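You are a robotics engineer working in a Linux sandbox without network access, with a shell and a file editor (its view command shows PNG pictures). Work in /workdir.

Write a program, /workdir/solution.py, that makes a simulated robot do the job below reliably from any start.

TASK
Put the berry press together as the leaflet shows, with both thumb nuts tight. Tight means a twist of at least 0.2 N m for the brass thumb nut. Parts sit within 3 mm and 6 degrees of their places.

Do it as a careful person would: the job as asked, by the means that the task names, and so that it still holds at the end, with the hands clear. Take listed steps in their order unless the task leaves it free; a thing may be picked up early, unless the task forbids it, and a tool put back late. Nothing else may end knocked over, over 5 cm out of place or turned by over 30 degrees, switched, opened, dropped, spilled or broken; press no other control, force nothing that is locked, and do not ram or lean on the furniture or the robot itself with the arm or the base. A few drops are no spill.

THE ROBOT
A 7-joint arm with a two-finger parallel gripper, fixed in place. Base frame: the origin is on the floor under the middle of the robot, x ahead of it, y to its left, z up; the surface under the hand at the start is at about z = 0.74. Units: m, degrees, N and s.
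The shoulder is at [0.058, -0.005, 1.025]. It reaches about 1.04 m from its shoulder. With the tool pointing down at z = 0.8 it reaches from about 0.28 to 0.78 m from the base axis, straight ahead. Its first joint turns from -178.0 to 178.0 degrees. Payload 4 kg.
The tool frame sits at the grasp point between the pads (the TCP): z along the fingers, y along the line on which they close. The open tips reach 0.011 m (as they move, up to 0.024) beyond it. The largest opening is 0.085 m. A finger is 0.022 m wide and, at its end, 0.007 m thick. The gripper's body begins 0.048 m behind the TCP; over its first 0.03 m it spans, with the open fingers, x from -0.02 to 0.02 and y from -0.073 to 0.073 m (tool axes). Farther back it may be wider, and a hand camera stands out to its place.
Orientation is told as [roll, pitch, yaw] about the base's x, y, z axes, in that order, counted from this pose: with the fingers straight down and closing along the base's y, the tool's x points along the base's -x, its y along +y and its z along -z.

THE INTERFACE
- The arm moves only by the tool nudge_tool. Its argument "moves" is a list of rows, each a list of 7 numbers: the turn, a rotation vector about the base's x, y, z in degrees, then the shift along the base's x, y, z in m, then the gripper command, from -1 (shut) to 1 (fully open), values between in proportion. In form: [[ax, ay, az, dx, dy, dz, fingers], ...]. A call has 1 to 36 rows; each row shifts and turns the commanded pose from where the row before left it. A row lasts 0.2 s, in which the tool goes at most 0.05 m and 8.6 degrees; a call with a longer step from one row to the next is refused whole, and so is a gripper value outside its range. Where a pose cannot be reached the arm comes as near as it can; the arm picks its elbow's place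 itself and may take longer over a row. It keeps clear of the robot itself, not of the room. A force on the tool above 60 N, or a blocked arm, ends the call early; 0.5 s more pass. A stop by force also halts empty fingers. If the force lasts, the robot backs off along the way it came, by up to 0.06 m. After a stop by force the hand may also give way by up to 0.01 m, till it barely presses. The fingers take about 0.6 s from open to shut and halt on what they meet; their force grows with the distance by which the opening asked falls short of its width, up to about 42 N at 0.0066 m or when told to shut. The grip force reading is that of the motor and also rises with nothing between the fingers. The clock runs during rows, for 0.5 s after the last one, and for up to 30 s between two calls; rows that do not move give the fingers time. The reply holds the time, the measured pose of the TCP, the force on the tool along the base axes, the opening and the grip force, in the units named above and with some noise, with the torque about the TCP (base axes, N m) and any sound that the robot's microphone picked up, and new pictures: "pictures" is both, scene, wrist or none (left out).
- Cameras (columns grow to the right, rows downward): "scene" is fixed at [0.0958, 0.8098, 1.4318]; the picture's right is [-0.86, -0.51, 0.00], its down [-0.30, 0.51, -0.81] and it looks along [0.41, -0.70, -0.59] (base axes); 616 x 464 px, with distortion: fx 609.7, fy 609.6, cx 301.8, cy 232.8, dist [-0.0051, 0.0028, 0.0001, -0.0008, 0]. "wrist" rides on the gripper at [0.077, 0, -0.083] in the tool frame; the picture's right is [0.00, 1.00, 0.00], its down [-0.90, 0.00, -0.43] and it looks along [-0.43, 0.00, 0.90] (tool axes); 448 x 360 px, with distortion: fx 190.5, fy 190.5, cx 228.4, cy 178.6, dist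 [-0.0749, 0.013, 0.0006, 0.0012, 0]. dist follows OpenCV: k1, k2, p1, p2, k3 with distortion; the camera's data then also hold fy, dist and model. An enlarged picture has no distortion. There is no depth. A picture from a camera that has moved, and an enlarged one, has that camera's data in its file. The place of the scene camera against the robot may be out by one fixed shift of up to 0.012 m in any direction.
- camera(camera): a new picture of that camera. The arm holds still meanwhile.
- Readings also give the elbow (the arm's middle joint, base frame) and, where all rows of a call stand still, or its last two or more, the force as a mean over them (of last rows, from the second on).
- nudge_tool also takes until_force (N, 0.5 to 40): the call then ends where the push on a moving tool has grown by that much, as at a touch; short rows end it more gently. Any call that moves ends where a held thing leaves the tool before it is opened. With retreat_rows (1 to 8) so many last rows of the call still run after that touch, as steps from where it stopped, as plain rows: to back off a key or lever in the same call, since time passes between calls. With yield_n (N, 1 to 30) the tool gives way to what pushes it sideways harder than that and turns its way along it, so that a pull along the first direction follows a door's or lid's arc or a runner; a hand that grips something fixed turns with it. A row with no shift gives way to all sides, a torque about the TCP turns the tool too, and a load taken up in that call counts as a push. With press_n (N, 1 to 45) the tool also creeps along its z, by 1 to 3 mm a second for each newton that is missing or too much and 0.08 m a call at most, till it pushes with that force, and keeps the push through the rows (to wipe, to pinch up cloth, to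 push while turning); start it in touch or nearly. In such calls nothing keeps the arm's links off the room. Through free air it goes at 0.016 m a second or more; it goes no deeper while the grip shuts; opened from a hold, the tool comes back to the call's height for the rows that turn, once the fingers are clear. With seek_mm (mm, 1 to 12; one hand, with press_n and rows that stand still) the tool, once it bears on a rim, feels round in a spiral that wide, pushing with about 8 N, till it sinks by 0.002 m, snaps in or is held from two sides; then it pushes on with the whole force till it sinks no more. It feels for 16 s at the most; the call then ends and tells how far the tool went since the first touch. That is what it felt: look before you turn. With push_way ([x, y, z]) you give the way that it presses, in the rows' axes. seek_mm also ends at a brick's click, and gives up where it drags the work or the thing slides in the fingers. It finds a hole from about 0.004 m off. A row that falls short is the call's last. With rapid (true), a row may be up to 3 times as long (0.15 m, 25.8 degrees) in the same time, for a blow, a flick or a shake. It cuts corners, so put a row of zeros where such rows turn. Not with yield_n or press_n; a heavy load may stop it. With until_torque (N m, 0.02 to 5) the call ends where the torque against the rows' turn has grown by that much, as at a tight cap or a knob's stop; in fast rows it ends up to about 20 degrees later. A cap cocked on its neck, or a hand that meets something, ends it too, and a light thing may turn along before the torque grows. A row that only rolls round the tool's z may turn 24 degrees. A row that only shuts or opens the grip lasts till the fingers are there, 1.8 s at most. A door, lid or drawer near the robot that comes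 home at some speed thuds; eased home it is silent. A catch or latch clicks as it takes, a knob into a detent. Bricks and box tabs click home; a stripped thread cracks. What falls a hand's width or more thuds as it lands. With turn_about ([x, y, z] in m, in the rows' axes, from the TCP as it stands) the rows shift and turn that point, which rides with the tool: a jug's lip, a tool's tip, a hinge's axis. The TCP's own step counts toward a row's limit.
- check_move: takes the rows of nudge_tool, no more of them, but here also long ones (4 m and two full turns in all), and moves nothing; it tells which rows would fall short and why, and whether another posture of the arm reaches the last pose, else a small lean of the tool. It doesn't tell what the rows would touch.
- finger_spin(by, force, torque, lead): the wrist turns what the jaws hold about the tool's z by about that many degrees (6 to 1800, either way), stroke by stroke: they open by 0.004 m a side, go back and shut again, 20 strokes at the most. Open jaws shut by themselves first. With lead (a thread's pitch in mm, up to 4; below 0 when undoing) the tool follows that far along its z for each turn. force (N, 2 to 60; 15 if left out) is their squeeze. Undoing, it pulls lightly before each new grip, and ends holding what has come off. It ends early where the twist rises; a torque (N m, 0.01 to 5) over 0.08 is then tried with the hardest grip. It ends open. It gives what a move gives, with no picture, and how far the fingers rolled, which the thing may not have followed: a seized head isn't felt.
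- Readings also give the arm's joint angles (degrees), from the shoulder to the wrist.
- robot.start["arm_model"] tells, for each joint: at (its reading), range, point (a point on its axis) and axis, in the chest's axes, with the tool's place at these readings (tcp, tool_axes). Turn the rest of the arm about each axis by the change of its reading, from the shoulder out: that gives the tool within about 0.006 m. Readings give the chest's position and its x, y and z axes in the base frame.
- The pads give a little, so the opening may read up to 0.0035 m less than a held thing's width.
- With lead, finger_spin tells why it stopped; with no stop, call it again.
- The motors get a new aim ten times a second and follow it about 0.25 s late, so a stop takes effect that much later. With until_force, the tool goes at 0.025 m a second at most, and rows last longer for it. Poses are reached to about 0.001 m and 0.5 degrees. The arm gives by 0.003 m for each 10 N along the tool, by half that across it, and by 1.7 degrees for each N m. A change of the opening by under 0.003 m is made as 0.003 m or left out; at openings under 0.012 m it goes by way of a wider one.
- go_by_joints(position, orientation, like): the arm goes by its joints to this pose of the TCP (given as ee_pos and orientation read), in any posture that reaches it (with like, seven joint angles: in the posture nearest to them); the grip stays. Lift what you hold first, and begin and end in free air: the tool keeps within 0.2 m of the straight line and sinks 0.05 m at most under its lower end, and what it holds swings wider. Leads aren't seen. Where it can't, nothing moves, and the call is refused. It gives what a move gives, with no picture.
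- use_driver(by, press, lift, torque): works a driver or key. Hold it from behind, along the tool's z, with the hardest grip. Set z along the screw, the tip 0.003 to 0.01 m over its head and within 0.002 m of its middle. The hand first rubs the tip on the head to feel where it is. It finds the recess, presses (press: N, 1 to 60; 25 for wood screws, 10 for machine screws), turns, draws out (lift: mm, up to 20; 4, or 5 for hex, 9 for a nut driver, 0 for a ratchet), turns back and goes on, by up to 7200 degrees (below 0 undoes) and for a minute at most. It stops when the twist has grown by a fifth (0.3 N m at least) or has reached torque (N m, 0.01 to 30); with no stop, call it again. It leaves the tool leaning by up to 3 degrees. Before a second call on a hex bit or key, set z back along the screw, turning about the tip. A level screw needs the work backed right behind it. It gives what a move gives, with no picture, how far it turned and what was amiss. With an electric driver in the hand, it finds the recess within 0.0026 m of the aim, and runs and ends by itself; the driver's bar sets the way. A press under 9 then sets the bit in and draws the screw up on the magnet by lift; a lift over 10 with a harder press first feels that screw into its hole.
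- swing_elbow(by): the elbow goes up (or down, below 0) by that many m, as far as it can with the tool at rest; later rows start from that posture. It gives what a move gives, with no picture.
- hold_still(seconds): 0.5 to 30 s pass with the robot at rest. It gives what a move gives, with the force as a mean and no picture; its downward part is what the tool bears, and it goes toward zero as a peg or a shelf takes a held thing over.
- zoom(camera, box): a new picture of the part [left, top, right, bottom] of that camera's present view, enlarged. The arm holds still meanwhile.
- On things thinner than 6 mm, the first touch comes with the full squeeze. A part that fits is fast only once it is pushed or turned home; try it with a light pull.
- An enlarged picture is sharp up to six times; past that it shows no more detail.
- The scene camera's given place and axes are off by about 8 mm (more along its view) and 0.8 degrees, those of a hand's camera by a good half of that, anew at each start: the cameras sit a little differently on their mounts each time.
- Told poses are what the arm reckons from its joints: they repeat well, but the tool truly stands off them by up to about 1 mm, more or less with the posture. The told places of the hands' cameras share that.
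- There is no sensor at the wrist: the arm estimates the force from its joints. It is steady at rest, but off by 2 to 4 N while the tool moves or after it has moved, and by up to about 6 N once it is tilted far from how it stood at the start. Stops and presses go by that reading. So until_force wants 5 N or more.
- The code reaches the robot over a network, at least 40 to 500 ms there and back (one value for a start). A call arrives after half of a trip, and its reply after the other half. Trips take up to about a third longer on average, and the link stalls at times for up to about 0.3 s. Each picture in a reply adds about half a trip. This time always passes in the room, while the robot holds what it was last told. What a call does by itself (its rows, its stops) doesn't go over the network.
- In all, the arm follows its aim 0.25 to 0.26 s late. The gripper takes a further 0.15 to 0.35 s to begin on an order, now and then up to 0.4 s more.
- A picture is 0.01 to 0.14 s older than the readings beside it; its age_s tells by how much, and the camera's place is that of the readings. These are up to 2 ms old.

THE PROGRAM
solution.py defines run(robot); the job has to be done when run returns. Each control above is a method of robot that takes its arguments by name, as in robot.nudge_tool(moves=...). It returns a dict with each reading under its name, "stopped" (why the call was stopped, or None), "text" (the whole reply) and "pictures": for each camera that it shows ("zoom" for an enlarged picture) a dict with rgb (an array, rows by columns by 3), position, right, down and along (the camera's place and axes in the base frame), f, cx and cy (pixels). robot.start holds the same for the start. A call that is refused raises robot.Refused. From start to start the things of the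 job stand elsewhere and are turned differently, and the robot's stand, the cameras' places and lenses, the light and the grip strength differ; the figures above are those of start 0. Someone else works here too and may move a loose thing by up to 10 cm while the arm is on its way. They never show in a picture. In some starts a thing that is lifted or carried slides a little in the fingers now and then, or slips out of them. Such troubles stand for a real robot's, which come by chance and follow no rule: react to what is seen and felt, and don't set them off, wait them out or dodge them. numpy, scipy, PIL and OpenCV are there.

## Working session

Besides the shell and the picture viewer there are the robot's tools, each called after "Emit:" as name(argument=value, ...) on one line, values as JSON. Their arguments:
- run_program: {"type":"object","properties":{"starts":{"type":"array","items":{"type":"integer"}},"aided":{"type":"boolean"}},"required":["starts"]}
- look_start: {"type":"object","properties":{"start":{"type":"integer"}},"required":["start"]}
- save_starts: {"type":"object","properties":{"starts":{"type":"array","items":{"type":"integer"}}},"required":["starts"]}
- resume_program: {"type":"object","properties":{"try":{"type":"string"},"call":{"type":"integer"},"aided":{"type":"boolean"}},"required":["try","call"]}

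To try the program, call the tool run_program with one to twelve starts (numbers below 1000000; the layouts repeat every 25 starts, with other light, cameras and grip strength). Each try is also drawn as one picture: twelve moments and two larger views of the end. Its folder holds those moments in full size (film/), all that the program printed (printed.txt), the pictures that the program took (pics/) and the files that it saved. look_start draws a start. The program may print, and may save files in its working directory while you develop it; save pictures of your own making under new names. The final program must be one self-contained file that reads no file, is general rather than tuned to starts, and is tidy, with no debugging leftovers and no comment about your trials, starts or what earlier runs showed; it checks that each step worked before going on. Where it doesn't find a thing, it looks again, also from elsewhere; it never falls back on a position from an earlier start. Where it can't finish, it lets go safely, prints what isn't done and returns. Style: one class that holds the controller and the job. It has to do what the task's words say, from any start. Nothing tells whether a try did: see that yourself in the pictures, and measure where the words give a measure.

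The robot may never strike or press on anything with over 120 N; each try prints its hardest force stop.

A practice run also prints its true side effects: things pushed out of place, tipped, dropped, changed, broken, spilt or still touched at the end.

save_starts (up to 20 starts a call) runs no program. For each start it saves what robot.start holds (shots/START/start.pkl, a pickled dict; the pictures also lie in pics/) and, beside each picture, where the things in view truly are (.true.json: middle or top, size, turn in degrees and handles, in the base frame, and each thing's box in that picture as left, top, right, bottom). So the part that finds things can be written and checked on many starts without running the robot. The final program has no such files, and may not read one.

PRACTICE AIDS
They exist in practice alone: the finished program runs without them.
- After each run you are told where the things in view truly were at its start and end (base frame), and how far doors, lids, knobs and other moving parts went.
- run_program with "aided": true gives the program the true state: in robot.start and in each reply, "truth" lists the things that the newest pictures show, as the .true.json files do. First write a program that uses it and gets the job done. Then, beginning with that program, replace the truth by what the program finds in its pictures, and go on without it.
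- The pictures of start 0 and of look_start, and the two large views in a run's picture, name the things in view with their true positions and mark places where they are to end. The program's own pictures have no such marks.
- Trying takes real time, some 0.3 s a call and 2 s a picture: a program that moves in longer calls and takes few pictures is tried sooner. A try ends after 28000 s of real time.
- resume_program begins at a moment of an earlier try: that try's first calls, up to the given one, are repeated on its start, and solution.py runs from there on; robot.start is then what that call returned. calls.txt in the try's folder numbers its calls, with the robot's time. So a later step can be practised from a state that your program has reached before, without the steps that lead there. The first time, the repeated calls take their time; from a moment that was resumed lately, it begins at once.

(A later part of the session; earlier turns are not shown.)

```bash
cd /workdir; cat src/a_geom.py src/b_parts.py src/b_zkinds.py
```

```text
import functools
import itertools
from types import SimpleNamespace as Record

import cv2
import numpy as np
from scipy.optimize import least_squares
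from scipy.spatial import cKDTree
from scipy.spatial.transform import Rotation

MM = 0.001
UP = np.array([0.0, 0.0, 1.0])
TOOL_DOWN = np.diag([-1.0, 1.0, -1.0])


# ---------------------------------------------------------------- poses (4 x 4 matrices)

def rot(vector):
    """Rotation matrix of a rotation vector in radians."""
    return cv2.Rodrigues(np.array(vector, float))[0]


def rotvec(matrix):
    return Rotation.from_matrix(matrix).as_rotvec()


def pose(position=(0, 0, 0), axes=None):
    out = np.eye(4)
    out[:3, 3] = position
    if axes is not None:
        out[:3, :3] = axes
    return out


def shift(x=0.0, y=0.0, z=0.0):
    return pose((x, y, z))


def turn(x=0.0, y=0.0, z=0.0):
    """Pose that turns by a rotation vector in degrees."""
    return pose(axes=rot(np.radians([x, y, z])))


def inverse(frame):
    return pose(-frame[:3, :3].T @ frame[:3, 3], frame[:3, :3].T)


def apply(frame, points):
    return np.asarray(points, float) @ frame[:3, :3].T + frame[:3, 3]


def nudged(frame, step):
    """The frame moved by six numbers (m, radians) along and about its own axes."""
    return frame @ pose(step[:3], rot(step[3:]))


def between(a, b, part):
    """The pose this part of the way from a to b."""
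    step = inverse(a) @ b
    return nudged(a, part * np.r_[step[:3, 3], rotvec(step[:3, :3])])


def heading(vector):
    return np.degrees(np.arctan2(vector[..., 1], vector[..., 0]))


def wrap(angle, period=360.0):
    return (angle + period / 2) % period - period / 2


def lean(frame):
    """Angle in degrees between the frame's z and the vertical."""
    return np.degrees(np.arccos(np.clip(frame[..., 2, 2], -1, 1)))


def levelled(frame, height):
    """The frame stood upright at this height."""
    return shift(*frame[:2, 3], height) @ turn(z=heading(frame[:, 0]))


def apart(a, b):
    """Distance (m) and angle (degrees) between two poses."""
    return (np.linalg.norm(a[:3, 3] - b[:3, 3]),
            np.degrees(np.linalg.norm(rotvec(a[:3, :3].T @ b[:3, :3]))))


def unit(vectors):
    return vectors / (np.linalg.norm(vectors, axis=-1, keepdims=True) + 1e-12)


# ---------------------------------------------------------------- shapes (built in mm, kept in m)

def ring(radius, sides=24, phase=0.5):
    angle = (np.arange(sides) + phase) * 2 * np.pi / sides
    return radius * np.c_[np.cos(angle), np.sin(angle)]


def octagon(apothem):
    return ring(apothem / np.cos(np.pi / 8), 8)


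def rectangle(length, width):
    return np.array([[1, 1], [-1, 1], [-1, -1], [1, -1]]) * [length / 2, width / 2]


def prism(outline, low, high, top=None, at=None, drawn="bst"):
    """Convex solid between two outlines; drawn names its visible edges: bottom, sides, top."""
    n = len(outline)
    corners = np.r_[np.c_[outline, np.full(n, low)],
                    np.c_[outline if top is None else top, np.full(n, high)]] * MM
    at = np.eye(4) if at is None else at
    corners = apply(at, corners)
    i = np.arange(n)
    j = (i + 1) % n
    side = unit(np.cross(corners[j] - corners[i], corners[i + n] - corners[i]))
    normals = np.r_[side, [-at[:3, 2], at[:3, 2]]]
    offsets = (normals * corners[np.r_[i, 0, n]]).sum(1)
    kinds = {"b": (i, j, i, i * 0 + n), "s": (i, i + n, (i - 1) % n, i),
             "t": (i + n, j + n, i, i * 0 + n + 1)}
    edges = [np.stack([corners[a], corners[b], normals[c], normals[d]], 1)
             for a, b, c, d in (kinds[kind] for kind in drawn)]
    return Record(corners=corners, planes=np.c_[normals, offsets],
                  edges=np.concatenate(edges) if edges else np.zeros((0, 4, 3)))


def marking(outline, height, at=None, closed=True):
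    """A line on an upper face, such as the rim of a hole."""
    at = np.eye(4) if at is None else at
    points = apply(at, np.c_[outline, np.full(len(outline), height)] * MM)
    up = np.tile(at[:3, 2], (len(points), 1))
    edges = np.stack([points, np.roll(points, -1, 0), up, up], 1)
    return Record(corners=points, planes=None, edges=edges if closed else edges[:-1])


def moved(part, frame):
    """A solid or marking put in another place."""
    planes = None
    if part.planes is not None:
        normals = part.planes[:, :3] @ frame[:3, :3].T
        planes = np.c_[normals, part.planes[:, 3] + normals @ frame[:3, 3]]
    edges = np.concatenate([apply(frame, part.edges[:, :2]), part.edges[:, 2:] @ frame[:3, :3].T], 1)
    return Record(corners=apply(frame, part.corners), planes=planes, edges=edges)


def skin(solid):
    """Points a few millimetres apart all over a solid."""
    spacing = max(4 * MM, np.ptp(solid.corners, axis=0).max() / 45)

    def sweep(a, b):
        count = int(np.linalg.norm(b - a, axis=-1).max() / spacing) + 2
        return np.linspace(a, b, count).reshape(-1, 3)

    ends = np.stack(np.split(solid.corners, 2), 1)
    rims = sweep(ends, np.roll(ends, 1, 0)).reshape(-1, 2, 3)
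    points = np.r_[sweep(rims[:, 0], rims[:, 1]), sweep(rims, rims * 0 + rims.mean(0))]
    return points[np.unique(np.round(points / spacing * 1.5), axis=0, return_index=True)[1]]


def shape(parts):
    """Joins solids and markings into one thing that can be drawn, hide others and be hit."""
    solids = [part for part in parts if part.planes is not None]
    edges = np.concatenate([part.edges for part in parts])
    fold = (edges[:, 2] * edges[:, 3]).sum(1)
    corners = np.concatenate([part.corners for part in parts])
    middle = (corners.min(0) + corners.max(0)) / 2
    return Record(parts=parts, solids=solids, edges=edges, crease=(fold < 0.87) | (fold > 0.99999),
                  planes=np.concatenate([solid.planes for solid in solids]),
                  first=np.cumsum([0] + [len(solid.planes) for solid in solids[:-1]]),
                  corners=corners, middle=middle, low=corners.min(0), high=corners.max(0), skin=None,
                  radius=np.linalg.norm(corners - middle, axis=1).max())


def hidden(eye, points, body, frame, margin=0.15 * MM):
    """Which points the body at that frame hides from the eye; a margin below 0 swells the body."""
    back = inverse(frame)
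    eye, rays = apply(back, eye), apply(back, points) - apply(back, eye)
    nearest = np.clip(rays @ (body.middle - eye) / (rays ** 2).sum(1), 0, 1)
    near = np.linalg.norm(eye + rays * nearest[:, None] - body.middle, axis=1) < body.radius + 0.005
    out = np.zeros(len(points), bool)
    if near.any():
        speed = rays[near] @ body.planes[:, :3].T
        speed[np.abs(speed) < 1e-12] = 1e-12
        when = (body.planes[:, 3] - margin - body.planes[:, :3] @ eye) / speed
        enters = np.maximum.reduceat(np.where(speed < 0, when, 0), body.first, axis=1)
        leaves = np.minimum.reduceat(np.where(speed > 0, when, 1), body.first, axis=1)
        out[near] = (np.maximum(enters, 0) < np.minimum(leaves, 1)).any(1)
    return out


def distance_to(points, body, frame):
    """A lower bound of each point's distance from the body; below 0 inside it."""
    local = apply(inverse(frame), points)
    gaps = local @ body.planes[:, :3].T - body.planes[:, 3]
    return np.maximum.reduceat(gaps, body.first, axis=1).min(1)




def surface(body, frame):
    if body.skin is None:
        body.skin = np.concatenate([skin(solid) for solid in body.solids])
    return apply(frame, body.skin)


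def clearance(body, frame, points, most=0.03):
    """How near the body comes to any of the points."""
    local = apply(inverse(frame), points)
    near = ((local > body.low - most) & (local < body.high + most)).all(1)
    return distance_to(points[near], body, frame).min(initial=most)


def lowest(body, frame):
    return apply(frame, body.corners)[:, 2].min()


def girth(body, frame):
    """How far the body reaches sideways from its middle."""
    return np.hypot(*(apply(frame, body.corners) - apply(frame, body.middle))[:, :2].T).max()
# ---------------------------------------------------------------- the hand, in the tool frame

LENS = pose([0.077, 0.0, -0.083],
            np.array([[0, 1, 0], [-0.9021, 0, -0.4316], [-0.4316, 0, 0.9021]]).T)
FULL_OPENING = 0.085
TABLE_HEIGHT = 0.74
TABLE_DOUBT = 0.001
REACH_RESERVE = 0.005
ROD = 0.092
CELL = 0.003
RELEASE_GAP = 0.004
ROLLS = (0, -8, 8, -15, 15)
TIGHT = 0.215
NUT_LEAD = 1.25
MOST_STEPS = 80
MOST_SETBACKS = 6
LEAFLET_FACE = turn(x=62)


def tip_length(opening):
    """How far the finger tips reach beyond the TCP at this opening."""
    return np.sqrt(0.0575 ** 2 - (opening / 2 - 0.0057) ** 2) - 0.033


@functools.lru_cache(maxsize=None)
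def hand_shape(millimetres, whole=True):
    """The hand at an opening: all of it, or only what its own camera can see."""
    half, tip = millimetres / 2, tip_length(millimetres * MM) / MM
    parts = [prism(ring(41, 12), -150, -85), prism(rectangle(44, 76), -100, -48 if whole else -54)]
    if whole:
        parts += [prism(ring(48, 12), -330, -150), prism(rectangle(24, 38) - [50, 0], -128, -72),
                  prism(rectangle(62, 40) + [70, 0], -122, -72),
                  prism(rectangle(55, 96) + [57, 0], -185, -125)]
    pad = rectangle(7.5, 38) + [half + 3.75, tip - 19]
    back = np.array([[half + 7, tip - 5], [half + 7, tip - 46], [half + 15, tip - 46], [half + 13.5, tip - 8]])
    inner = np.array([[half, tip - 38], [3, -80], [25, -85], [half + 18, tip - 46], [half + 14, tip - 38]])
    outer = np.array([[half + 14, tip - 38], [25, -98], [min(half + 52, 70), -98],
                      [min(half + 54, 73), -72], [half + 32, tip - 44]])
    for side in (90, -90):
        at = turn(z=side) @ turn(x=90)
        parts += [prism(pad, -11, 11, at=at), prism(back, -9, 9, at=at),
                  prism(inner, -19.5, 19.5, at=at), prism(outer, -14, 14, at=at)]
    return shape(parts)


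def hand(opening):
    return hand_shape(round(opening / MM))


# ---------------------------------------------------------------- the things, each standing on z = 0

def pan_shape():
    """x runs through the rods. The spout may be on either side, so it is there twice, undrawn."""
    parts = [prism(ring(82, 48), 0, 25, drawn="st"), marking(ring(78.9, 48), 25),
             prism(octagon(65), 25, 38, drawn="st"), marking(octagon(44.6), 38)]
    holes = np.concatenate([[[0, 0]]] + [ring(12 * k, 6 * k, 0) for k in (1, 2, 3)])
    parts += [marking(ring(1.9, 10) + hole, 38) for hole in holes]
    pocket = np.array([[47, 17.2], [61.3, 17.2], [61.3, -17.2], [47, -17.2]])
    parts += [marking(pocket, 38, turn(z=angle), closed=False) for angle in range(0, 360, 45)]
    for side in (0, 180):
        at = turn(z=side) @ shift(ROD)
        parts += [prism(rectangle(25.4, 28), 0, 19.5, at=at), prism(ring(7), 19.5, 145.7, at=at),
                  prism(ring(4), 145.7, 166, at=at, drawn="s"),
                  prism(ring(4), 166, 168.8, ring(2.6), at=at, drawn="st"),
                  prism(rectangle(22, 22) + [0, 90], 0, 22, at=turn(z=side), drawn="")]
    return shape(parts)


def stave_shape():
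    body, tongue = rectangle(34, 14), rectangle(32, 6)
    return shape([prism(rectangle(32, 12), 0, 2, body, drawn="b"), prism(body, 2, 82),
                  prism(tongue, 82, 94, drawn="bs"), prism(tongue, 94, 100, rectangle(28, 2), drawn="st")])


def hoop_shape():
    """The lugs lie on y."""
    outer, inner = octagon(59.9), octagon(57.5)
    parts = [prism(np.array([outer[k - 1], outer[k], inner[k], inner[k - 1]]), 0, 16, drawn="")
             for k in range(8)]
    parts += [marking(edge, height) for edge in (outer, inner) for height in (0, 16)]
    lug = np.array([[6, 1.9], [6, 14.2], [4.2, 16], [-4.2, 16], [-6, 14.2], [-6, 1.9], [-4.2, 0.1], [4.2, 0.1]])
    for side in (0, 180):
        at = turn(z=side) @ turn(x=90)
        parts += [prism(lug, 59.9, 80.2, at=at, drawn="st"),
                  prism(lug, 80.2, 82, np.clip(lug, [-4.2, 1.9], [4.2, 14.2]), at=at, drawn="st")]
    return shape(parts)


def plunger_shape():
    return shape([prism(ring(43.6, 48), 0, 11.6), prism(ring(11), 11.6, 92, drawn="bs"),
                  prism(ring(11.4), 92, 100.8)])


def crossbar_shape():
    parts = [prism(rectangle(157.6, 25), 0, 13.6), prism(ring(12), 13.6, 22),
             prism(ring(6), 22, 44, drawn="s"), prism(ring(9), 44, 58),
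             prism(ring(4), -43.3, 43.3, at=shift(z=0.052) @ turn(y=90))]
    for side in (-1, 1):
        at = shift(side * ROD)
        parts += [prism(ring(13.95), 0, 14, at=at), marking(ring(4.45), 14, at)]
    return shape(parts)


def nut_shape():
    return shape([prism(ring(13.5), 3.5, 14.5), marking(ring(4.3), 14.5),
                  prism(ring(10.8), 0, 3.5, drawn="bs"), marking(ring(4.3), 0, turn(x=180))])


def stand_shape():
    parts = [prism(rectangle(208, 88), 0, 12, drawn="t")]
    for y in (-30, 30):
        parts.append(prism(rectangle(199, 25.5) + [0, y], 12, 24.5))
        parts += [marking(rectangle(35.5, 15.5) + [x, y], 24.5) for x in (-75, -25, 25, 75)]
    return shape(parts)


def leaflet_shape():
    """A board that leans back towards y from its lower edge, and the prop behind it."""
    prop = np.array([[8, 0], [195, 0], [142, 255]])
    return shape([prism(rectangle(421, 297) + [0, 148.5], -2, 0, at=LEAFLET_FACE),
                  prism(prop, -205, 205, at=turn(z=90) @ turn(x=90), drawn="")])

# ---------------------------------------------------------------- how each thing looks, is held and is fitted

def lattice(xs, ys, zs):
    return np.array(list(itertools.product(xs, ys, zs))) * MM


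def circle(radius, count, height):
    return np.c_[ring(radius, count), np.full(count, height)] * MM


def on_leaflet(*spots):
    return apply(LEAFLET_FACE, np.c_[spots, np.zeros(len(spots))] * MM)


def site(at, across, width, sideways, heights, cost=0.0):
    """A place to grip: its point, the closing line's angle from y, the width there and the face touched."""
    frame = shift(*np.array(at) * MM) @ turn(z=across) @ pose(axes=TOOL_DOWN)
    face = lattice(np.arange(-sideways, sideways + 1, 2), [0], at[2] - np.arange(heights[0], heights[1] + 1, 2))
    return Record(frame=frame, width=width * MM, face=face, cost=cost)


def make_kind(name, body, period, materials, probes, lying=(), leaning=(), raised=(), flips=(), sites=(), **fitting):
    """A kind of thing.

    period: the turn about z after which it looks the same. probes: (material, weight, points in or
    around it). lying, leaning: its other attitudes, on a level top and against something. raised:
    heights on the stand. fitting: its seats in the pan's frame, how far above one it first touches
    (mouth) and is clear of everything (clear), the push for it and the steepest hand for it.
    """
    def resting(attitudes, heights):
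        return [shift(*-apply(at, body.middle)[:2], height * MM - lowest(body, at)) @ at
                for at in attitudes for height in heights]

    level = [np.eye(4), *lying]
    stances = [np.eye(4)] + resting(level, (0, *raised))[1:]
    return Record(name=name, body=body, period=period, materials=materials, probes=probes, stances=stances,
                  awkward=resting(level + list(leaning), (0, 13, 26, 38)), flips=flips, sites=sites, grips=None,
                  **fitting)


PAN = make_kind(
    "pan", pan_shape(), 180, ["paint", "brass", "steel"],
    [("paint", 0.5, circle(72, 12, 25)), ("paint", 0.2, lattice((-98, 98), (-9, 9), [14])),
     ("paint", -0.3, circle(100, 10, 12))])
LEAFLET = make_kind(
    "leaflet", leaflet_shape(), 360, ["paint", "brass", "steel", "wood", "oak"],
    [("paint", 0.45, on_leaflet((20, 42), (50, 25), (72, 34), (121, 70), (177, 73), (52, 103), (-150, 87))),
     ("any", 0.3, on_leaflet((-200, 4), (-150, 25), (-50, 25), (50, 60), (150, 50), (150, 85), (200, 4))),
     ("any", -0.25, np.r_[lattice((-200, -100, 0, 100, 200), [-12], [0]), lattice((-222, 222), (0, 15), [0])])])
STAND = make_kind(
    "stand", stand_shape(), 180, ["wood", "steel", "brass"],
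    [("wood", 0.6, lattice((-95, -50, 0, 50, 95), (-37, 0, 37), [14])),
     ("wood", -0.4, np.r_[lattice((-85, -30, 30, 85), (-54, 54), [12]), lattice((-114, 114), (-30, 0, 30), [12])])])
STAVE = make_kind(
    "stave", stave_shape(), 180, ["oak", "brass", "steel"],
    [("oak", 0.6, lattice((-11, 11), [0], (14, 32, 52, 72, 88))),
     ("oak", -0.4, np.r_[lattice((-24, 24), [0], (25, 75)), lattice((-9, 9), (-14, 14), (25, 75)),
                         lattice([0], [0], (-8, 108))])],
    lying=[turn(x=90), turn(y=90)], raised=(12, 24.5), flips=[turn(y=180)],
    leaning=[turn(**{axis: angle}) for axis in "xy" for angle in (15, 30, 45, 60, 75)],
    sites=[site((0, 0, z), across, width, sideways, (3, 81), cost + abs(z - 72) / 60)
           for z in (72, 56, 40) for across, width, sideways, cost in ((0, 14, 16, 0), (90, 34, 6, 0.2))],
    seats=[turn(z=angle) @ shift(0.053, 0, 0.014) @ turn(z=90) for angle in range(0, 360, 45)],
    mouth=0.024, clear=0.112, push=14, steepest=31)
HOOP = make_kind(
    "hoop", hoop_shape(), 180, ["steel", "brass"],
    [("steel", 0.4, circle(59, 16, 7)), ("any", 0.2, lattice([0], (-76, -68, 68, 76), [8])),
     ("any", -0.2, circle(42, 8, 6)), ("any", -0.2, circle(74, 8, 6))],
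    leaning=[turn(z=-angle) @ turn(x=slope) @ turn(z=angle) for slope in (10, 20, 32) for angle in range(0, 180, 45)],
    sites=[site((0, y, 8), 90, 12, 8, (2, 14), abs(y) / 20 - 3.6) for y in (-77, -72, 72, 77)]
    + [site((*ring(58.7, 8, 0)[k], 8), 45 * k + 90, 2.4, 16, (0, 16), 4) for k in (0, 1, 3, 4, 5, 7)],
    seats=[shift(z=0.096)], mouth=0.018, clear=0.045, push=14, steepest=31)
PLUNGER = make_kind(
    "plunger", plunger_shape(), 15, ["wood", "oak", "steel", "brass"],
    [("wood", 0.35, circle(35, 10, 8)), ("wood", 0.2, lattice([0], [0], (35, 55, 75))),
     ("wood", -0.3, circle(52, 10, 6)), ("wood", -0.15, circle(22, 6, 70))],
    lying=[turn(x=110)], leaning=[turn(x=angle) for angle in (12, 25, 40, 90)],
    sites=[site((0, 0, z), across, 22.6, 0, (20, 100), (88 - z) / 30) for z in (88, 60) for across in range(0, 180, 30)],
    seats=[shift(z=0.038)], mouth=0.076, clear=0.1, push=12, steepest=31)
CROSSBAR = make_kind(
    "crossbar", crossbar_shape(), 180, ["paint", "steel", "brass"],
    [("paint", 0.6, lattice((-98, -78, -58, -25, 25, 58, 78, 98), (-6, 6), [8])),
     ("paint", -0.4, np.r_[lattice((-90, -30, 30, 90), (-22, 22), [6]), lattice((-115, 115), [0], [6])])],
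    lying=[turn(x=95)], leaning=[turn(y=slope) @ turn(x=roll) for slope in (-20, -10, 10, 20) for roll in (0, 95)],
    sites=[site((x, 0, 8), 0, 25, 20, (0, 14), abs(x) / 25) for x in (-55, 0, 55)]
    + [site((0, 0, 17), 0, 25, 4, (0, 22), 1)],
    seats=[shift(z=0.146)], mouth=0.023, clear=0.045, push=14, steepest=31)
NUT = make_kind(
    "nut", nut_shape(), 15, ["brass", "oak", "steel"],
    [("brass", 0.6, circle(9, 6, 10)), ("any", -0.4, circle(21, 8, 6))],
    lying=[turn(x=90)], leaning=[turn(x=angle) for angle in (25, 55)], raised=(12,), flips=[turn(x=180)],
    sites=[site((0, 0, 9), across, 27, 0, (4, 14)) for across in range(0, 180, 30)],
    seats=[shift(x, 0, 0.16) for x in (-ROD, ROD)], mouth=0.01, clear=0.035, push=10, steepest=3)
PARTS = (STAVE, HOOP, PLUNGER, CROSSBAR, NUT)


def grips_of(kind):
    """Ways to hold a thing: the tool in its frame once it holds it (holds) and as it closes (takes).

    The two differ where the hand leans across its closing line and the pads square the thing up.
    """
    if kind.grips is None:
        rolls = np.array([turn(x=roll) for roll in ROLLS])
        takes, widths, sizes, costs = [], [], [], []
        for place, pitch, side in itertools.product(kind.sites, range(-180, 180, 15), (0, 180)):
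            attitude = turn(y=pitch) @ turn(z=side)
            x, _, z = apply(inverse(attitude), place.face).T
            for slide, depth in itertools.product((0, -7 * MM, 7 * MM) if pitch % 90 else (0,),
                                                  np.array([16, 10, 5.5, 2, -2, -5]) * MM):
                touched = place.face[(abs(x - slide) < 0.0111) & (z < depth) & (z > depth - 0.038)]
                size = np.sqrt(touched.var(0).sum()) if len(touched) > 2 else 0
                if size > 1.5 * MM:
                    takes.append(place.frame @ attitude @ rolls @ shift(slide, 0, depth - tip_length(place.width)))
                    widths.append(place.width)
                    sizes.append(size)
                    unseen = apply(inverse(takes[-1][0]), kind.body.middle)[0] < -0.045
                    costs.append(place.cost + 6 * MM / size + abs(slide) / 0.02 + 1.2 * unseen)
        kind.grips = Record(takes=np.array(takes), holds=np.array(takes)[:, 0], widths=widths,
                            firm=np.array(sizes) > 3 * MM,
                            costs=np.array(costs)[:, None] + np.abs(ROLLS) / 2)
    return kind.grips


def lean_cost(angle):
    """How unwelcome it is that the hand leans by so many degrees."""
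    return angle / 30 + (angle / 35) ** 2
```

```bash
cd /workdir; cat src/c_vision.py src/d_search.py
```

```text
# ---------------------------------------------------------------- pictures

def make_view(picture):
    """A picture with its camera; told is the camera's pose as reported, frame as corrected."""
    u, _, vt = np.linalg.svd(np.array([picture["right"], picture["down"], picture["along"]]).T)
    told = pose(picture["position"], u @ vt)
    return Record(told=told, frame=told, rgb=np.asarray(picture["rgb"]), slopes=None, tool=None,
                  opening=None, focal=np.array([picture["f"], picture.get("fy", picture["f"])]),
                  centre=np.array([picture["cx"], picture["cy"]]),
                  dist=np.array(picture.get("dist", [0.0] * 5), float))


def distort(view, xy):
    k1, k2, p1, p2, k3 = view.dist
    x, y = xy[..., 0], xy[..., 1]
    r2 = np.minimum(x * x + y * y, 4.0)
    gain = 1 + r2 * (k1 + r2 * (k2 + r2 * k3))
    return np.stack([x * gain + 2 * p1 * x * y + p2 * (r2 + 2 * x * x),
                     y * gain + 2 * p2 * x * y + p1 * (r2 + 2 * y * y)], -1)


def project(view, points, frame=None):
    local = apply(inverse(view.frame if frame is None else frame), points)
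    xy = local[..., :2] / np.maximum(local[..., 2:], 1e-4)
    return (distort(view, xy) if view.dist.any() else xy) * view.focal + view.centre


def unproject(view, pixels, height):
    """Where the rays of these pixels meet a level plane."""
    seen = (np.asarray(pixels, float) - view.centre) / view.focal
    xy = seen.copy()
    for _ in range(8):
        xy += seen - distort(view, xy)
    rays = np.concatenate([xy, np.ones_like(xy[..., :1])], -1) @ view.frame[:3, :3].T
    return view.frame[:3, 3] + rays * (height - view.frame[2, 3]) / np.minimum(rays[..., 2:], -1e-6)


def within(view, pixels, border=2.0):
    rows, columns = view.rgb.shape[:2]
    return ((pixels[..., 0] > border) & (pixels[..., 0] < columns - 1 - border)
            & (pixels[..., 1] > border) & (pixels[..., 1] < rows - 1 - border))


def sample(image, pixels, outside=0):
    """Bilinear values of an image at an array of pixels of any shape."""
    flat = np.clip(pixels.reshape(-1, 2), -9, 9999).astype(np.float32)
    padded = np.resize(flat, (len(flat) // 512 + 1, 512, 2))
    values = cv2.remap(image, padded, None, cv2.INTER_LINEAR, borderValue=[outside] * 4)
    return values.reshape(-1, *image.shape[2:])[:len(flat)].reshape(pixels.shape[:-1] + image.shape[2:])


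def edge_strength(view, pixels, normals):
    """Relative contrast across a line through each pixel, less that along it."""
    if view.slopes is None:
        image = cv2.GaussianBlur(view.rgb.astype(np.float32), (0, 0), 0.7)
        level = cv2.GaussianBlur(image.mean(2), (0, 0), 6)[..., None] + 40
        view.slopes = [cv2.Scharr(image, -1, dx, 1 - dx) / 32 / level for dx in (1, 0)]
    gx, gy = (sample(slope, pixels) for slope in view.slopes)
    nx, ny = normals[..., :1], normals[..., 1:]
    return np.linalg.norm(gx * nx + gy * ny, axis=-1) - 0.7 * np.linalg.norm(gx * ny - gy * nx, axis=-1)


def outline(view, body, frame, others=(), spacing=4.0):
    """Points along those edges of the body that the view shows, with their normals in the picture."""
    eye = view.frame[:3, 3]
    start, end, left, right = np.moveaxis(body.edges, 1, 0)
    sight = apply(inverse(frame), eye) - (start + end) / 2
    a, b = (unit(sight) * left).sum(1), (unit(sight) * right).sum(1)
    shown = np.flatnonzero((a * b < 0) | ((a > 0) & (b > 0) & body.crease))
    span = project(view, apply(frame, end[shown])) - project(view, apply(frame, start[shown]))
    length = np.minimum(np.linalg.norm(span, axis=1), 1500)
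    total = np.cumsum(length)
    marks = np.arange(spacing / 2, total[-1] if len(total) else 0, spacing)
    k = np.searchsorted(total, marks)
    edge, part = shown[k], 1 - (total[k] - marks) / length[k]
    local = start[edge] + part[:, None] * (end[edge] - start[edge])
    points = apply(frame, local)
    pixels = project(view, points)
    keep = within(view, pixels, 3)
    blockers = [(body, frame, 0.1 * MM)] + [(other.body, other.frame, -0.7 * MM) for other in others]
    if view.tool is not None:
        blockers.append((hand_shape(view.opening, False), view.tool, 0.0))
    for other, at, margin in blockers:
        keep[keep] = ~hidden(eye, points[keep], other, at, margin)
    normals = unit(span[k])[:, ::-1] * [1, -1]
    return Record(view=view, local=local[keep], pixels=pixels[keep], normals=normals[keep],
                  edge=edge[keep], part=part[keep], rim=(a * b < 0)[edge[keep]])


def find_edges(line, reach):
    """Adds the picture's best edges within reach (pixels) across each outline point."""
    step = 0.5 if reach <= 8 else 1.0
    offsets = np.arange(-reach - step, reach + 1.5 * step, step)
    normals = line.normals[:, None]
    across = line.pixels[:, None] + offsets[:, None] * normals
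    along = 1.2 * normals[..., ::-1] * [1, -1]
    strength = sum(edge_strength(line.view, across + k * along, normals) for k in (-1, 0, 1)) / 3
    before, here, after = strength[:, :-2], strength[:, 1:-1], strength[:, 2:]
    peaks = np.where((here > before) & (here >= after), np.maximum(here - 0.008, 0), 0)
    places = offsets[1:-1] + step * np.clip(
        0.5 * (after - before) / np.maximum(2 * here - before - after, 1e-9), -1, 1)
    best = np.argsort(-peaks, axis=1)[:, :6]
    peaks = np.take_along_axis(peaks, best, 1)
    line.found, line.trust = np.take_along_axis(places, best, 1), peaks / (peaks + 0.03)
    return line


def match(line, offset, width):
    """Weight of each outline point and the edge it is drawn to, once it has moved so far across."""
    liking = line.trust * np.exp(-0.5 * ((line.found - offset[:, None]) / np.reshape(width, (-1, 1))) ** 2)
    total = liking.sum(1)
    return total / (total + 0.25), (liking * line.found).sum(1) / (total + 1e-9)


def across(line, frame, camera=None):
    """How far each outline point moves across the outline when the body takes this frame."""
    return ((project(line.view, apply(frame, line.local), camera) - line.pixels) * line.normals).sum(1)


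def spread(x, y, z, about_x, about_y, about_z):
    """How uncertain a pose is, given in mm and degrees."""
    return np.r_[np.array([x, y, z]) * MM, np.radians([about_x, about_y, about_z])]


def best_guesses(edges, slopes, reach):
    """The few steps, out of many drawn from the prior, that put the outline nearest to edges."""
    steps = np.random.default_rng(0).normal(size=(4000, 6)) * 1.1
    steps[0] = 0
    bins = np.linspace(-1, 1, 61)
    few = slice(None, None, len(slopes) // 300 + 1)
    gaps = edges.found[few, None] / reach[few, None, None] - bins[:, None]
    liking = (edges.trust[few, None] * np.exp(-0.5 * (gaps / 0.07) ** 2)).max(2)
    index = np.round((slopes[few] @ steps.T / reach[few, None] + 1) * 30).astype(int)
    total = np.take_along_axis(liking, np.clip(index, 0, 60), 1).mean(0)
    return steps[np.argsort(0.004 * (steps ** 2).sum(1) - total)[:8]]


def fit(views, body, frame, doubt, others=(), about=None):
    """Moves the body until its outline lies on the pictures' edges.

    doubt is the spread of its pose along and about the axes of about (default: upright, in its
    middle). The result's score is the share of the outline that found an edge.
    """
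    about = shift(*apply(frame, body.middle)) if about is None else about
    held = inverse(about) @ frame
    state, score, lines = np.zeros(6), 0.0, []
    for first in (True, False, False):
        at = nudged(about, state * doubt) @ held
        lines = [line for line in (outline(view, body, at, others) for view in views) if len(line.local)]
        if sum(len(line.local) for line in lines) < 12:
            return Record(frame=at, score=0.0, lines=[])
        slopes, reach, sharp = [], [], []
        for line in lines:
            slope = np.stack([across(line, nudged(about, (state + step) * doubt) @ held) * 100
                              for step in np.eye(6) / 100], 1)
            scale = line.view.focal[0] / np.linalg.norm(line.view.frame[:3, 3] - apply(at, body.middle))
            width = max(0.6, 0.25 * MM * scale)
            wide = np.clip(2.5 * np.linalg.norm(slope, axis=1).max(), 4 * width, 70) if first else 4 * width
            find_edges(line, wide)
            slopes.append(slope)
            reach.append(np.full(len(slope), wide))
            sharp.append(np.full(len(slope), width))
        slopes, reach, sharp = np.concatenate(slopes), np.concatenate(reach), np.concatenate(sharp)
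        edges = Record(found=np.concatenate([line.found for line in lines]),
                       trust=np.concatenate([line.trust for line in lines]))
        results = []
        for step in best_guesses(edges, slopes, reach) if first else [np.zeros(6)]:
            for width in np.geomspace(np.maximum(reach / 9, 1.5 * sharp), sharp, 7):
                weight, target = match(edges, slopes @ step, width)
                pull = slopes.T * weight / width ** 2 / max(4, len(weight) / 40)
                step = np.linalg.solve(pull @ slopes + np.eye(6), pull @ target - state)
            results.append((weight.mean() - 0.004 * (state + step) @ (state + step), weight.mean(), step))
        _, score, step = max(results, key=lambda result: result[0])
        state = state + step
    return Record(frame=nudged(about, state * doubt) @ held, score=score, lines=lines)


def calibrate(views, body, frame):
    """The wrist camera's mounting error and the body's frame, from views of it from many sides."""
    lines = []
    for view in views:
        found = fit([view], body, frame, spread(5, 5, 3, 0.5, 0.5, 2))
        if found.score > 0.4 and len(found.lines[0].local) > 60:
            line = found.lines[0]
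            line.weight, line.target = match(line, across(line, found.frame), 0.7)
            lines.append(line)

    def placed(state):
        return shift(*state[6:9]) @ frame @ turn(z=np.degrees(state[9]))

    def misfit(state):
        wobble = state[10:].reshape(-1, 3)
        errors = [(across(line, shift(*own) @ placed(state), nudged(line.view.told, state[:6])) - line.target)
                  * np.sqrt(line.weight / line.weight.sum() * 100) for line, own in zip(lines, wobble)]
        return np.concatenate(errors + [state[:6] / spread(4, 4, 4, 0.5, 0.5, 0.5), wobble.ravel() / (0.3 * MM),
                                        [(placed(state)[2, 3] - TABLE_HEIGHT) / TABLE_DOUBT]])

    state = least_squares(misfit, np.zeros(10 + 3 * len(lines)), x_scale=1e-3).x
    return Record(lens_error=state[:6], frame=placed(state), count=len(lines), wobble=state[10:].reshape(-1, 3))

# ---------------------------------------------------------------- finding things on the table

def silhouette(view, body, frame, grow):
    """Mask of the pixels that the body covers, grown by some pixels."""
    mask = np.zeros(view.rgb.shape[:2], np.uint8)
    ahead = view.frame[:3, 3] + 0.01 * view.frame[:3, 2]
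    part = np.linspace(0, 1, 8)[:, None, None, None]
    for solid in body.solids:
        corners = apply(frame, solid.corners)
        points = (corners[:, None] * part + corners * (1 - part)).reshape(-1, 3) if len(corners) < 12 else corners
        pixels = project(view, points[(points - ahead) @ view.frame[:3, 2] > 0])
        if len(pixels):
            cv2.fillConvexPoly(mask, cv2.convexHull(np.round(pixels).astype(np.int32)), 1)
    return cv2.dilate(mask, np.ones((2 * grow + 1, 2 * grow + 1), np.uint8)) > 0


def relative_colour(view, clear):
    """Each pixel's lightness, redness and yellowness less those of the table top there."""
    red, green, blue = cv2.split(np.log(cv2.GaussianBlur(view.rgb.astype(np.float32), (0, 0), 0.6) + 8))
    colour = np.stack([(red + green) / 2, red - green, green - blue], -1)
    rows, columns = np.mgrid[-1:1:clear.shape[0] * 1j, -1:1:clear.shape[1] * 1j].astype(np.float32)
    terms = np.stack([rows ** i * columns ** j for i in range(4) for j in range(4 - i)], -1)
    few = clear & (np.add.outer(np.arange(clear.shape[0]) % 4, np.arange(clear.shape[1]) % 4) == 0)
    values, basis = colour[few], terms[few]
    typical = np.median(values[values[:, 0] >= np.median(values[:, 0])], 0)
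    off = values - typical
    for slack in (0.4, 0.25, 0.15, 0.12):
        weight = np.exp(-0.5 * ((off / [slack, 0.04, 0.06]) ** 2).sum(1)) + 1e-12
        weighted = basis.T * weight / weight.sum()
        model = np.linalg.solve(weighted @ basis + 2e-3 * np.eye(10), weighted @ (values - typical))
        off = values - typical - basis @ model
    return cv2.split((colour - typical - terms @ model).astype(np.float32))


def ramp(values, none, full):
    return np.clip((values - none) / (full - none), 0, 1)


def read_colours(view):
    """Adds a map for each material: 1 where it shows, -1 on bare table, 0 where it may be hidden."""
    clear = ~silhouette(view, hand_shape(view.opening, False), view.tool, 3)
    light, red, yellow = relative_colour(view, clear)
    thin = ramp(cv2.morphologyEx(light, cv2.MORPH_BLACKHAT, np.ones((11, 11), np.uint8)), 0.1, 0.25)
    grey = ramp(red, 0.11, 0.06) * ramp(yellow, 0.16, 0.09)
    glare = np.maximum(ramp(light, 0.07, 0.14), ramp(yellow, -0.05, -0.11) * ramp(light, -0.15, -0.05))
    bare = grey * ramp(yellow, -0.12, -0.06) * ramp(light, -0.6, -0.35) * (1 - thin) * (1 - glare)
    brown = ramp(red, 0.04, 0.09) * ramp(red, 0.55, 0.42)
    materials = {"paint": ramp(red, 0.3, 0.45) * ramp(yellow, 0.3, 0.15),
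                 "wood": brown * ramp(yellow, 0.07, 0.13),
                 "oak": brown * ramp(yellow, 0.19, 0.27) * ramp(red, 0.1, 0.16),
                 "brass": np.maximum(ramp(yellow, 0.15, 0.3) * ramp(red - yellow / 2, 0.06, 0.0), glare),
                 "steel": thin * grey, "any": 1 - bare}
    view.maps = {name: ((shown - bare) * clear).astype(np.float32) for name, shown in materials.items()}
    view.maps["seen"] = clear.astype(np.float32)
    return view


def account_for(views, thing):
    """Takes a thing that has been found out of the maps of its materials."""
    for view in views:
        covered = silhouette(view, thing.body, thing.frame, 1)
        for name in thing.kind.materials:
            view.maps[name][covered] = np.minimum(view.maps[name][covered], 0)


def support(views, kind, frame):
    """How well the colours in and around a thing at this frame agree with it, from -1 to 1."""
    total = 0.0
    for name, weight, points in kind.probes:
        pixels = [project(view, apply(frame, points)) for view in views]
        shown, seen = (sum(sample(view.maps[key], at) for view, at in zip(views, pixels)) for key in (name, "seen"))
        total += weight * (shown / (seen + 0.5)).mean()
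    return total


def candidates(views, kind, stances, centre):
    """The frames at which the kind's colours fit best, tried cell by cell all over the table."""
    count, border = 440, 96
    steps = (np.arange(0, count, 8) + 3.5 - count / 2) * CELL
    coarse = np.stack(np.meshgrid(steps, steps, [0.0]), -1)[:, :, 0] + centre

    @functools.lru_cache(maxsize=None)
    def layer(name, level):
        shown, seen = np.zeros((2, count, count), np.float32)
        for view in views:
            pixels = project(view, coarse + 2 * level * CELL * UP).astype(np.float32)
            pixels[~within(view, pixels, -300)] = np.nan
            pixels = cv2.patchNaNs(cv2.resize(pixels, (count, count)), -9)
            shown += cv2.remap(view.maps[name], pixels, None, cv2.INTER_LINEAR)
            seen += cv2.remap(view.maps["seen"], pixels, None, cv2.INTER_LINEAR)
        return np.pad(shown / (seen + 0.5), border)

    found = []
    for stance in stances:
        period = kind.period if lean(stance) < 1 else 360
        turns = np.ceil(np.radians(period) * girth(kind.body, stance) / (1.5 * CELL))
        yaws = np.linspace(0, period, int(turns), endpoint=False)
        best, best_yaw = np.zeros((2, count, count), np.float32)
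        for yaw in yaws:
            total = np.zeros_like(best)
            for name, weight, points in kind.probes:
                cells = np.round(apply(turn(z=yaw) @ stance, points) / CELL / [1, 1, 2]).astype(int)
                for x, y, level in cells + [border, border, 0]:
                    cv2.scaleAdd(layer(name, max(level, 0))[y:y + count, x:x + count],
                                 weight / len(cells), total, total)
            np.putmask(best_yaw, total > best, yaw)
            best = np.maximum(best, total)
        for row, column in np.argwhere((best == cv2.dilate(best, np.ones((5, 5), np.uint8))) & (best > 0.15)):
            place = centre + CELL * np.array([column - count / 2, row - count / 2, 0])
            found.append((best[row, column], shift(*place) @ turn(z=best_yaw[row, column]) @ stance))
    return [frame for _, frame in sorted(found, key=lambda pair: -pair[0])]


def make_thing(kind, frame):
    return Record(kind=kind, body=kind.body, frame=frame)


def overlaps(thing, others):
    """Whether a good part of the thing lies inside another."""
    inner = apply(thing.frame, np.concatenate([points for _, weight, points in thing.kind.probes if weight > 0]))
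    return any((distance_to(inner, other.body, other.frame) < 0).mean() > 0.22 for other in others)


def refit(views, thing, others, loose=0.0, scale=1.0):
    """The thing fitted to the pictures as it rests; loose (0 to 1) also frees its height and lean."""
    tip = 0.1 + 1.5 * loose * np.degrees(CELL / thing.body.radius)
    doubt = spread(3, 3, 0.6 + 4 * loose, tip, tip, np.degrees(CELL / girth(thing.body, thing.frame))) * scale
    found = fit(views, thing.body, thing.frame, doubt, [other for other in others if other is not thing])
    return Record(kind=thing.kind, body=thing.body, frame=found.frame, score=found.score,
                  shown=sum(len(line.local) for line in found.lines))


def polish(views, thing, others, loose=0.0):
    """The best of several fits that begin a little turned or shifted."""
    middle = shift(*apply(thing.frame, thing.body.middle))
    step = np.degrees(2 * CELL / girth(thing.body, thing.frame))
    starts = [middle @ turn(z=k * step) @ inverse(middle) @ thing.frame for k in (0, -1, 1, -2, 2)]
    longest = np.eye(3)[np.argmax(thing.body.high - thing.body.low)]
    starts += [shift(*(thing.frame[:3, :3] @ longest)[:2] * k * CELL) @ thing.frame for k in (-3, 3)]
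    best = max((refit(views, Record(**{**vars(thing), "frame": start}), others, loose) for start in starts),
               key=lambda result: result.score)
    return refit(views, best, others, loose, 0.3)


def lookalikes(thing):
    """The thing, and the thing end for end where that has much the same outline and could rest so."""
    middle = shift(*thing.body.middle)
    frames = [thing.frame @ middle @ flip @ inverse(middle) for flip in thing.kind.flips]
    return [thing] + [make_thing(thing.kind, frame) for frame in frames if thing.kind is NUT or lean(frame) < 120]


def find(views, kind, count, known, centre, awkward=False):
    """Up to count things of a kind, other than the known ones: on the table or the stand, or anyhow."""
    stands = [thing for thing in known if thing.kind is STAND]
    trials = []
    for frame in candidates(views, kind, kind.awkward if awkward else kind.stances, centre):
        thing = make_thing(kind, frame)
        if len(trials) >= (40 if awkward else 4) + 5 * count:
            break
        if lowest(kind.body, frame) > centre[2] + 5 * MM and not awkward:
            foot = [[*apply(frame, kind.body.middle)[:2], centre[2] + 6 * MM]]
            if not any(distance_to(foot, stand.body, stand.frame)[0] < 0 for stand in stands):
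                continue
        if not overlaps(thing, known):
            trials += [refit(views, alike, known, float(awkward)) for alike in lookalikes(thing)]
    for trial in trials:
        trial.support = support(views, kind, trial.frame)
    found = []
    for trial in sorted(trials, key=lambda trial: -2 * trial.score - trial.support):
        if len(found) < count and trial.support > 0.2 and not overlaps(trial, known + found):
            best = polish(views, trial, known + found, float(awkward))
            if best.score > 0.4 and best.score + support(views, kind, best.frame) > 0.8:
                found.append(best)
    for thing in found:
        account_for(views, thing)
    return found
```

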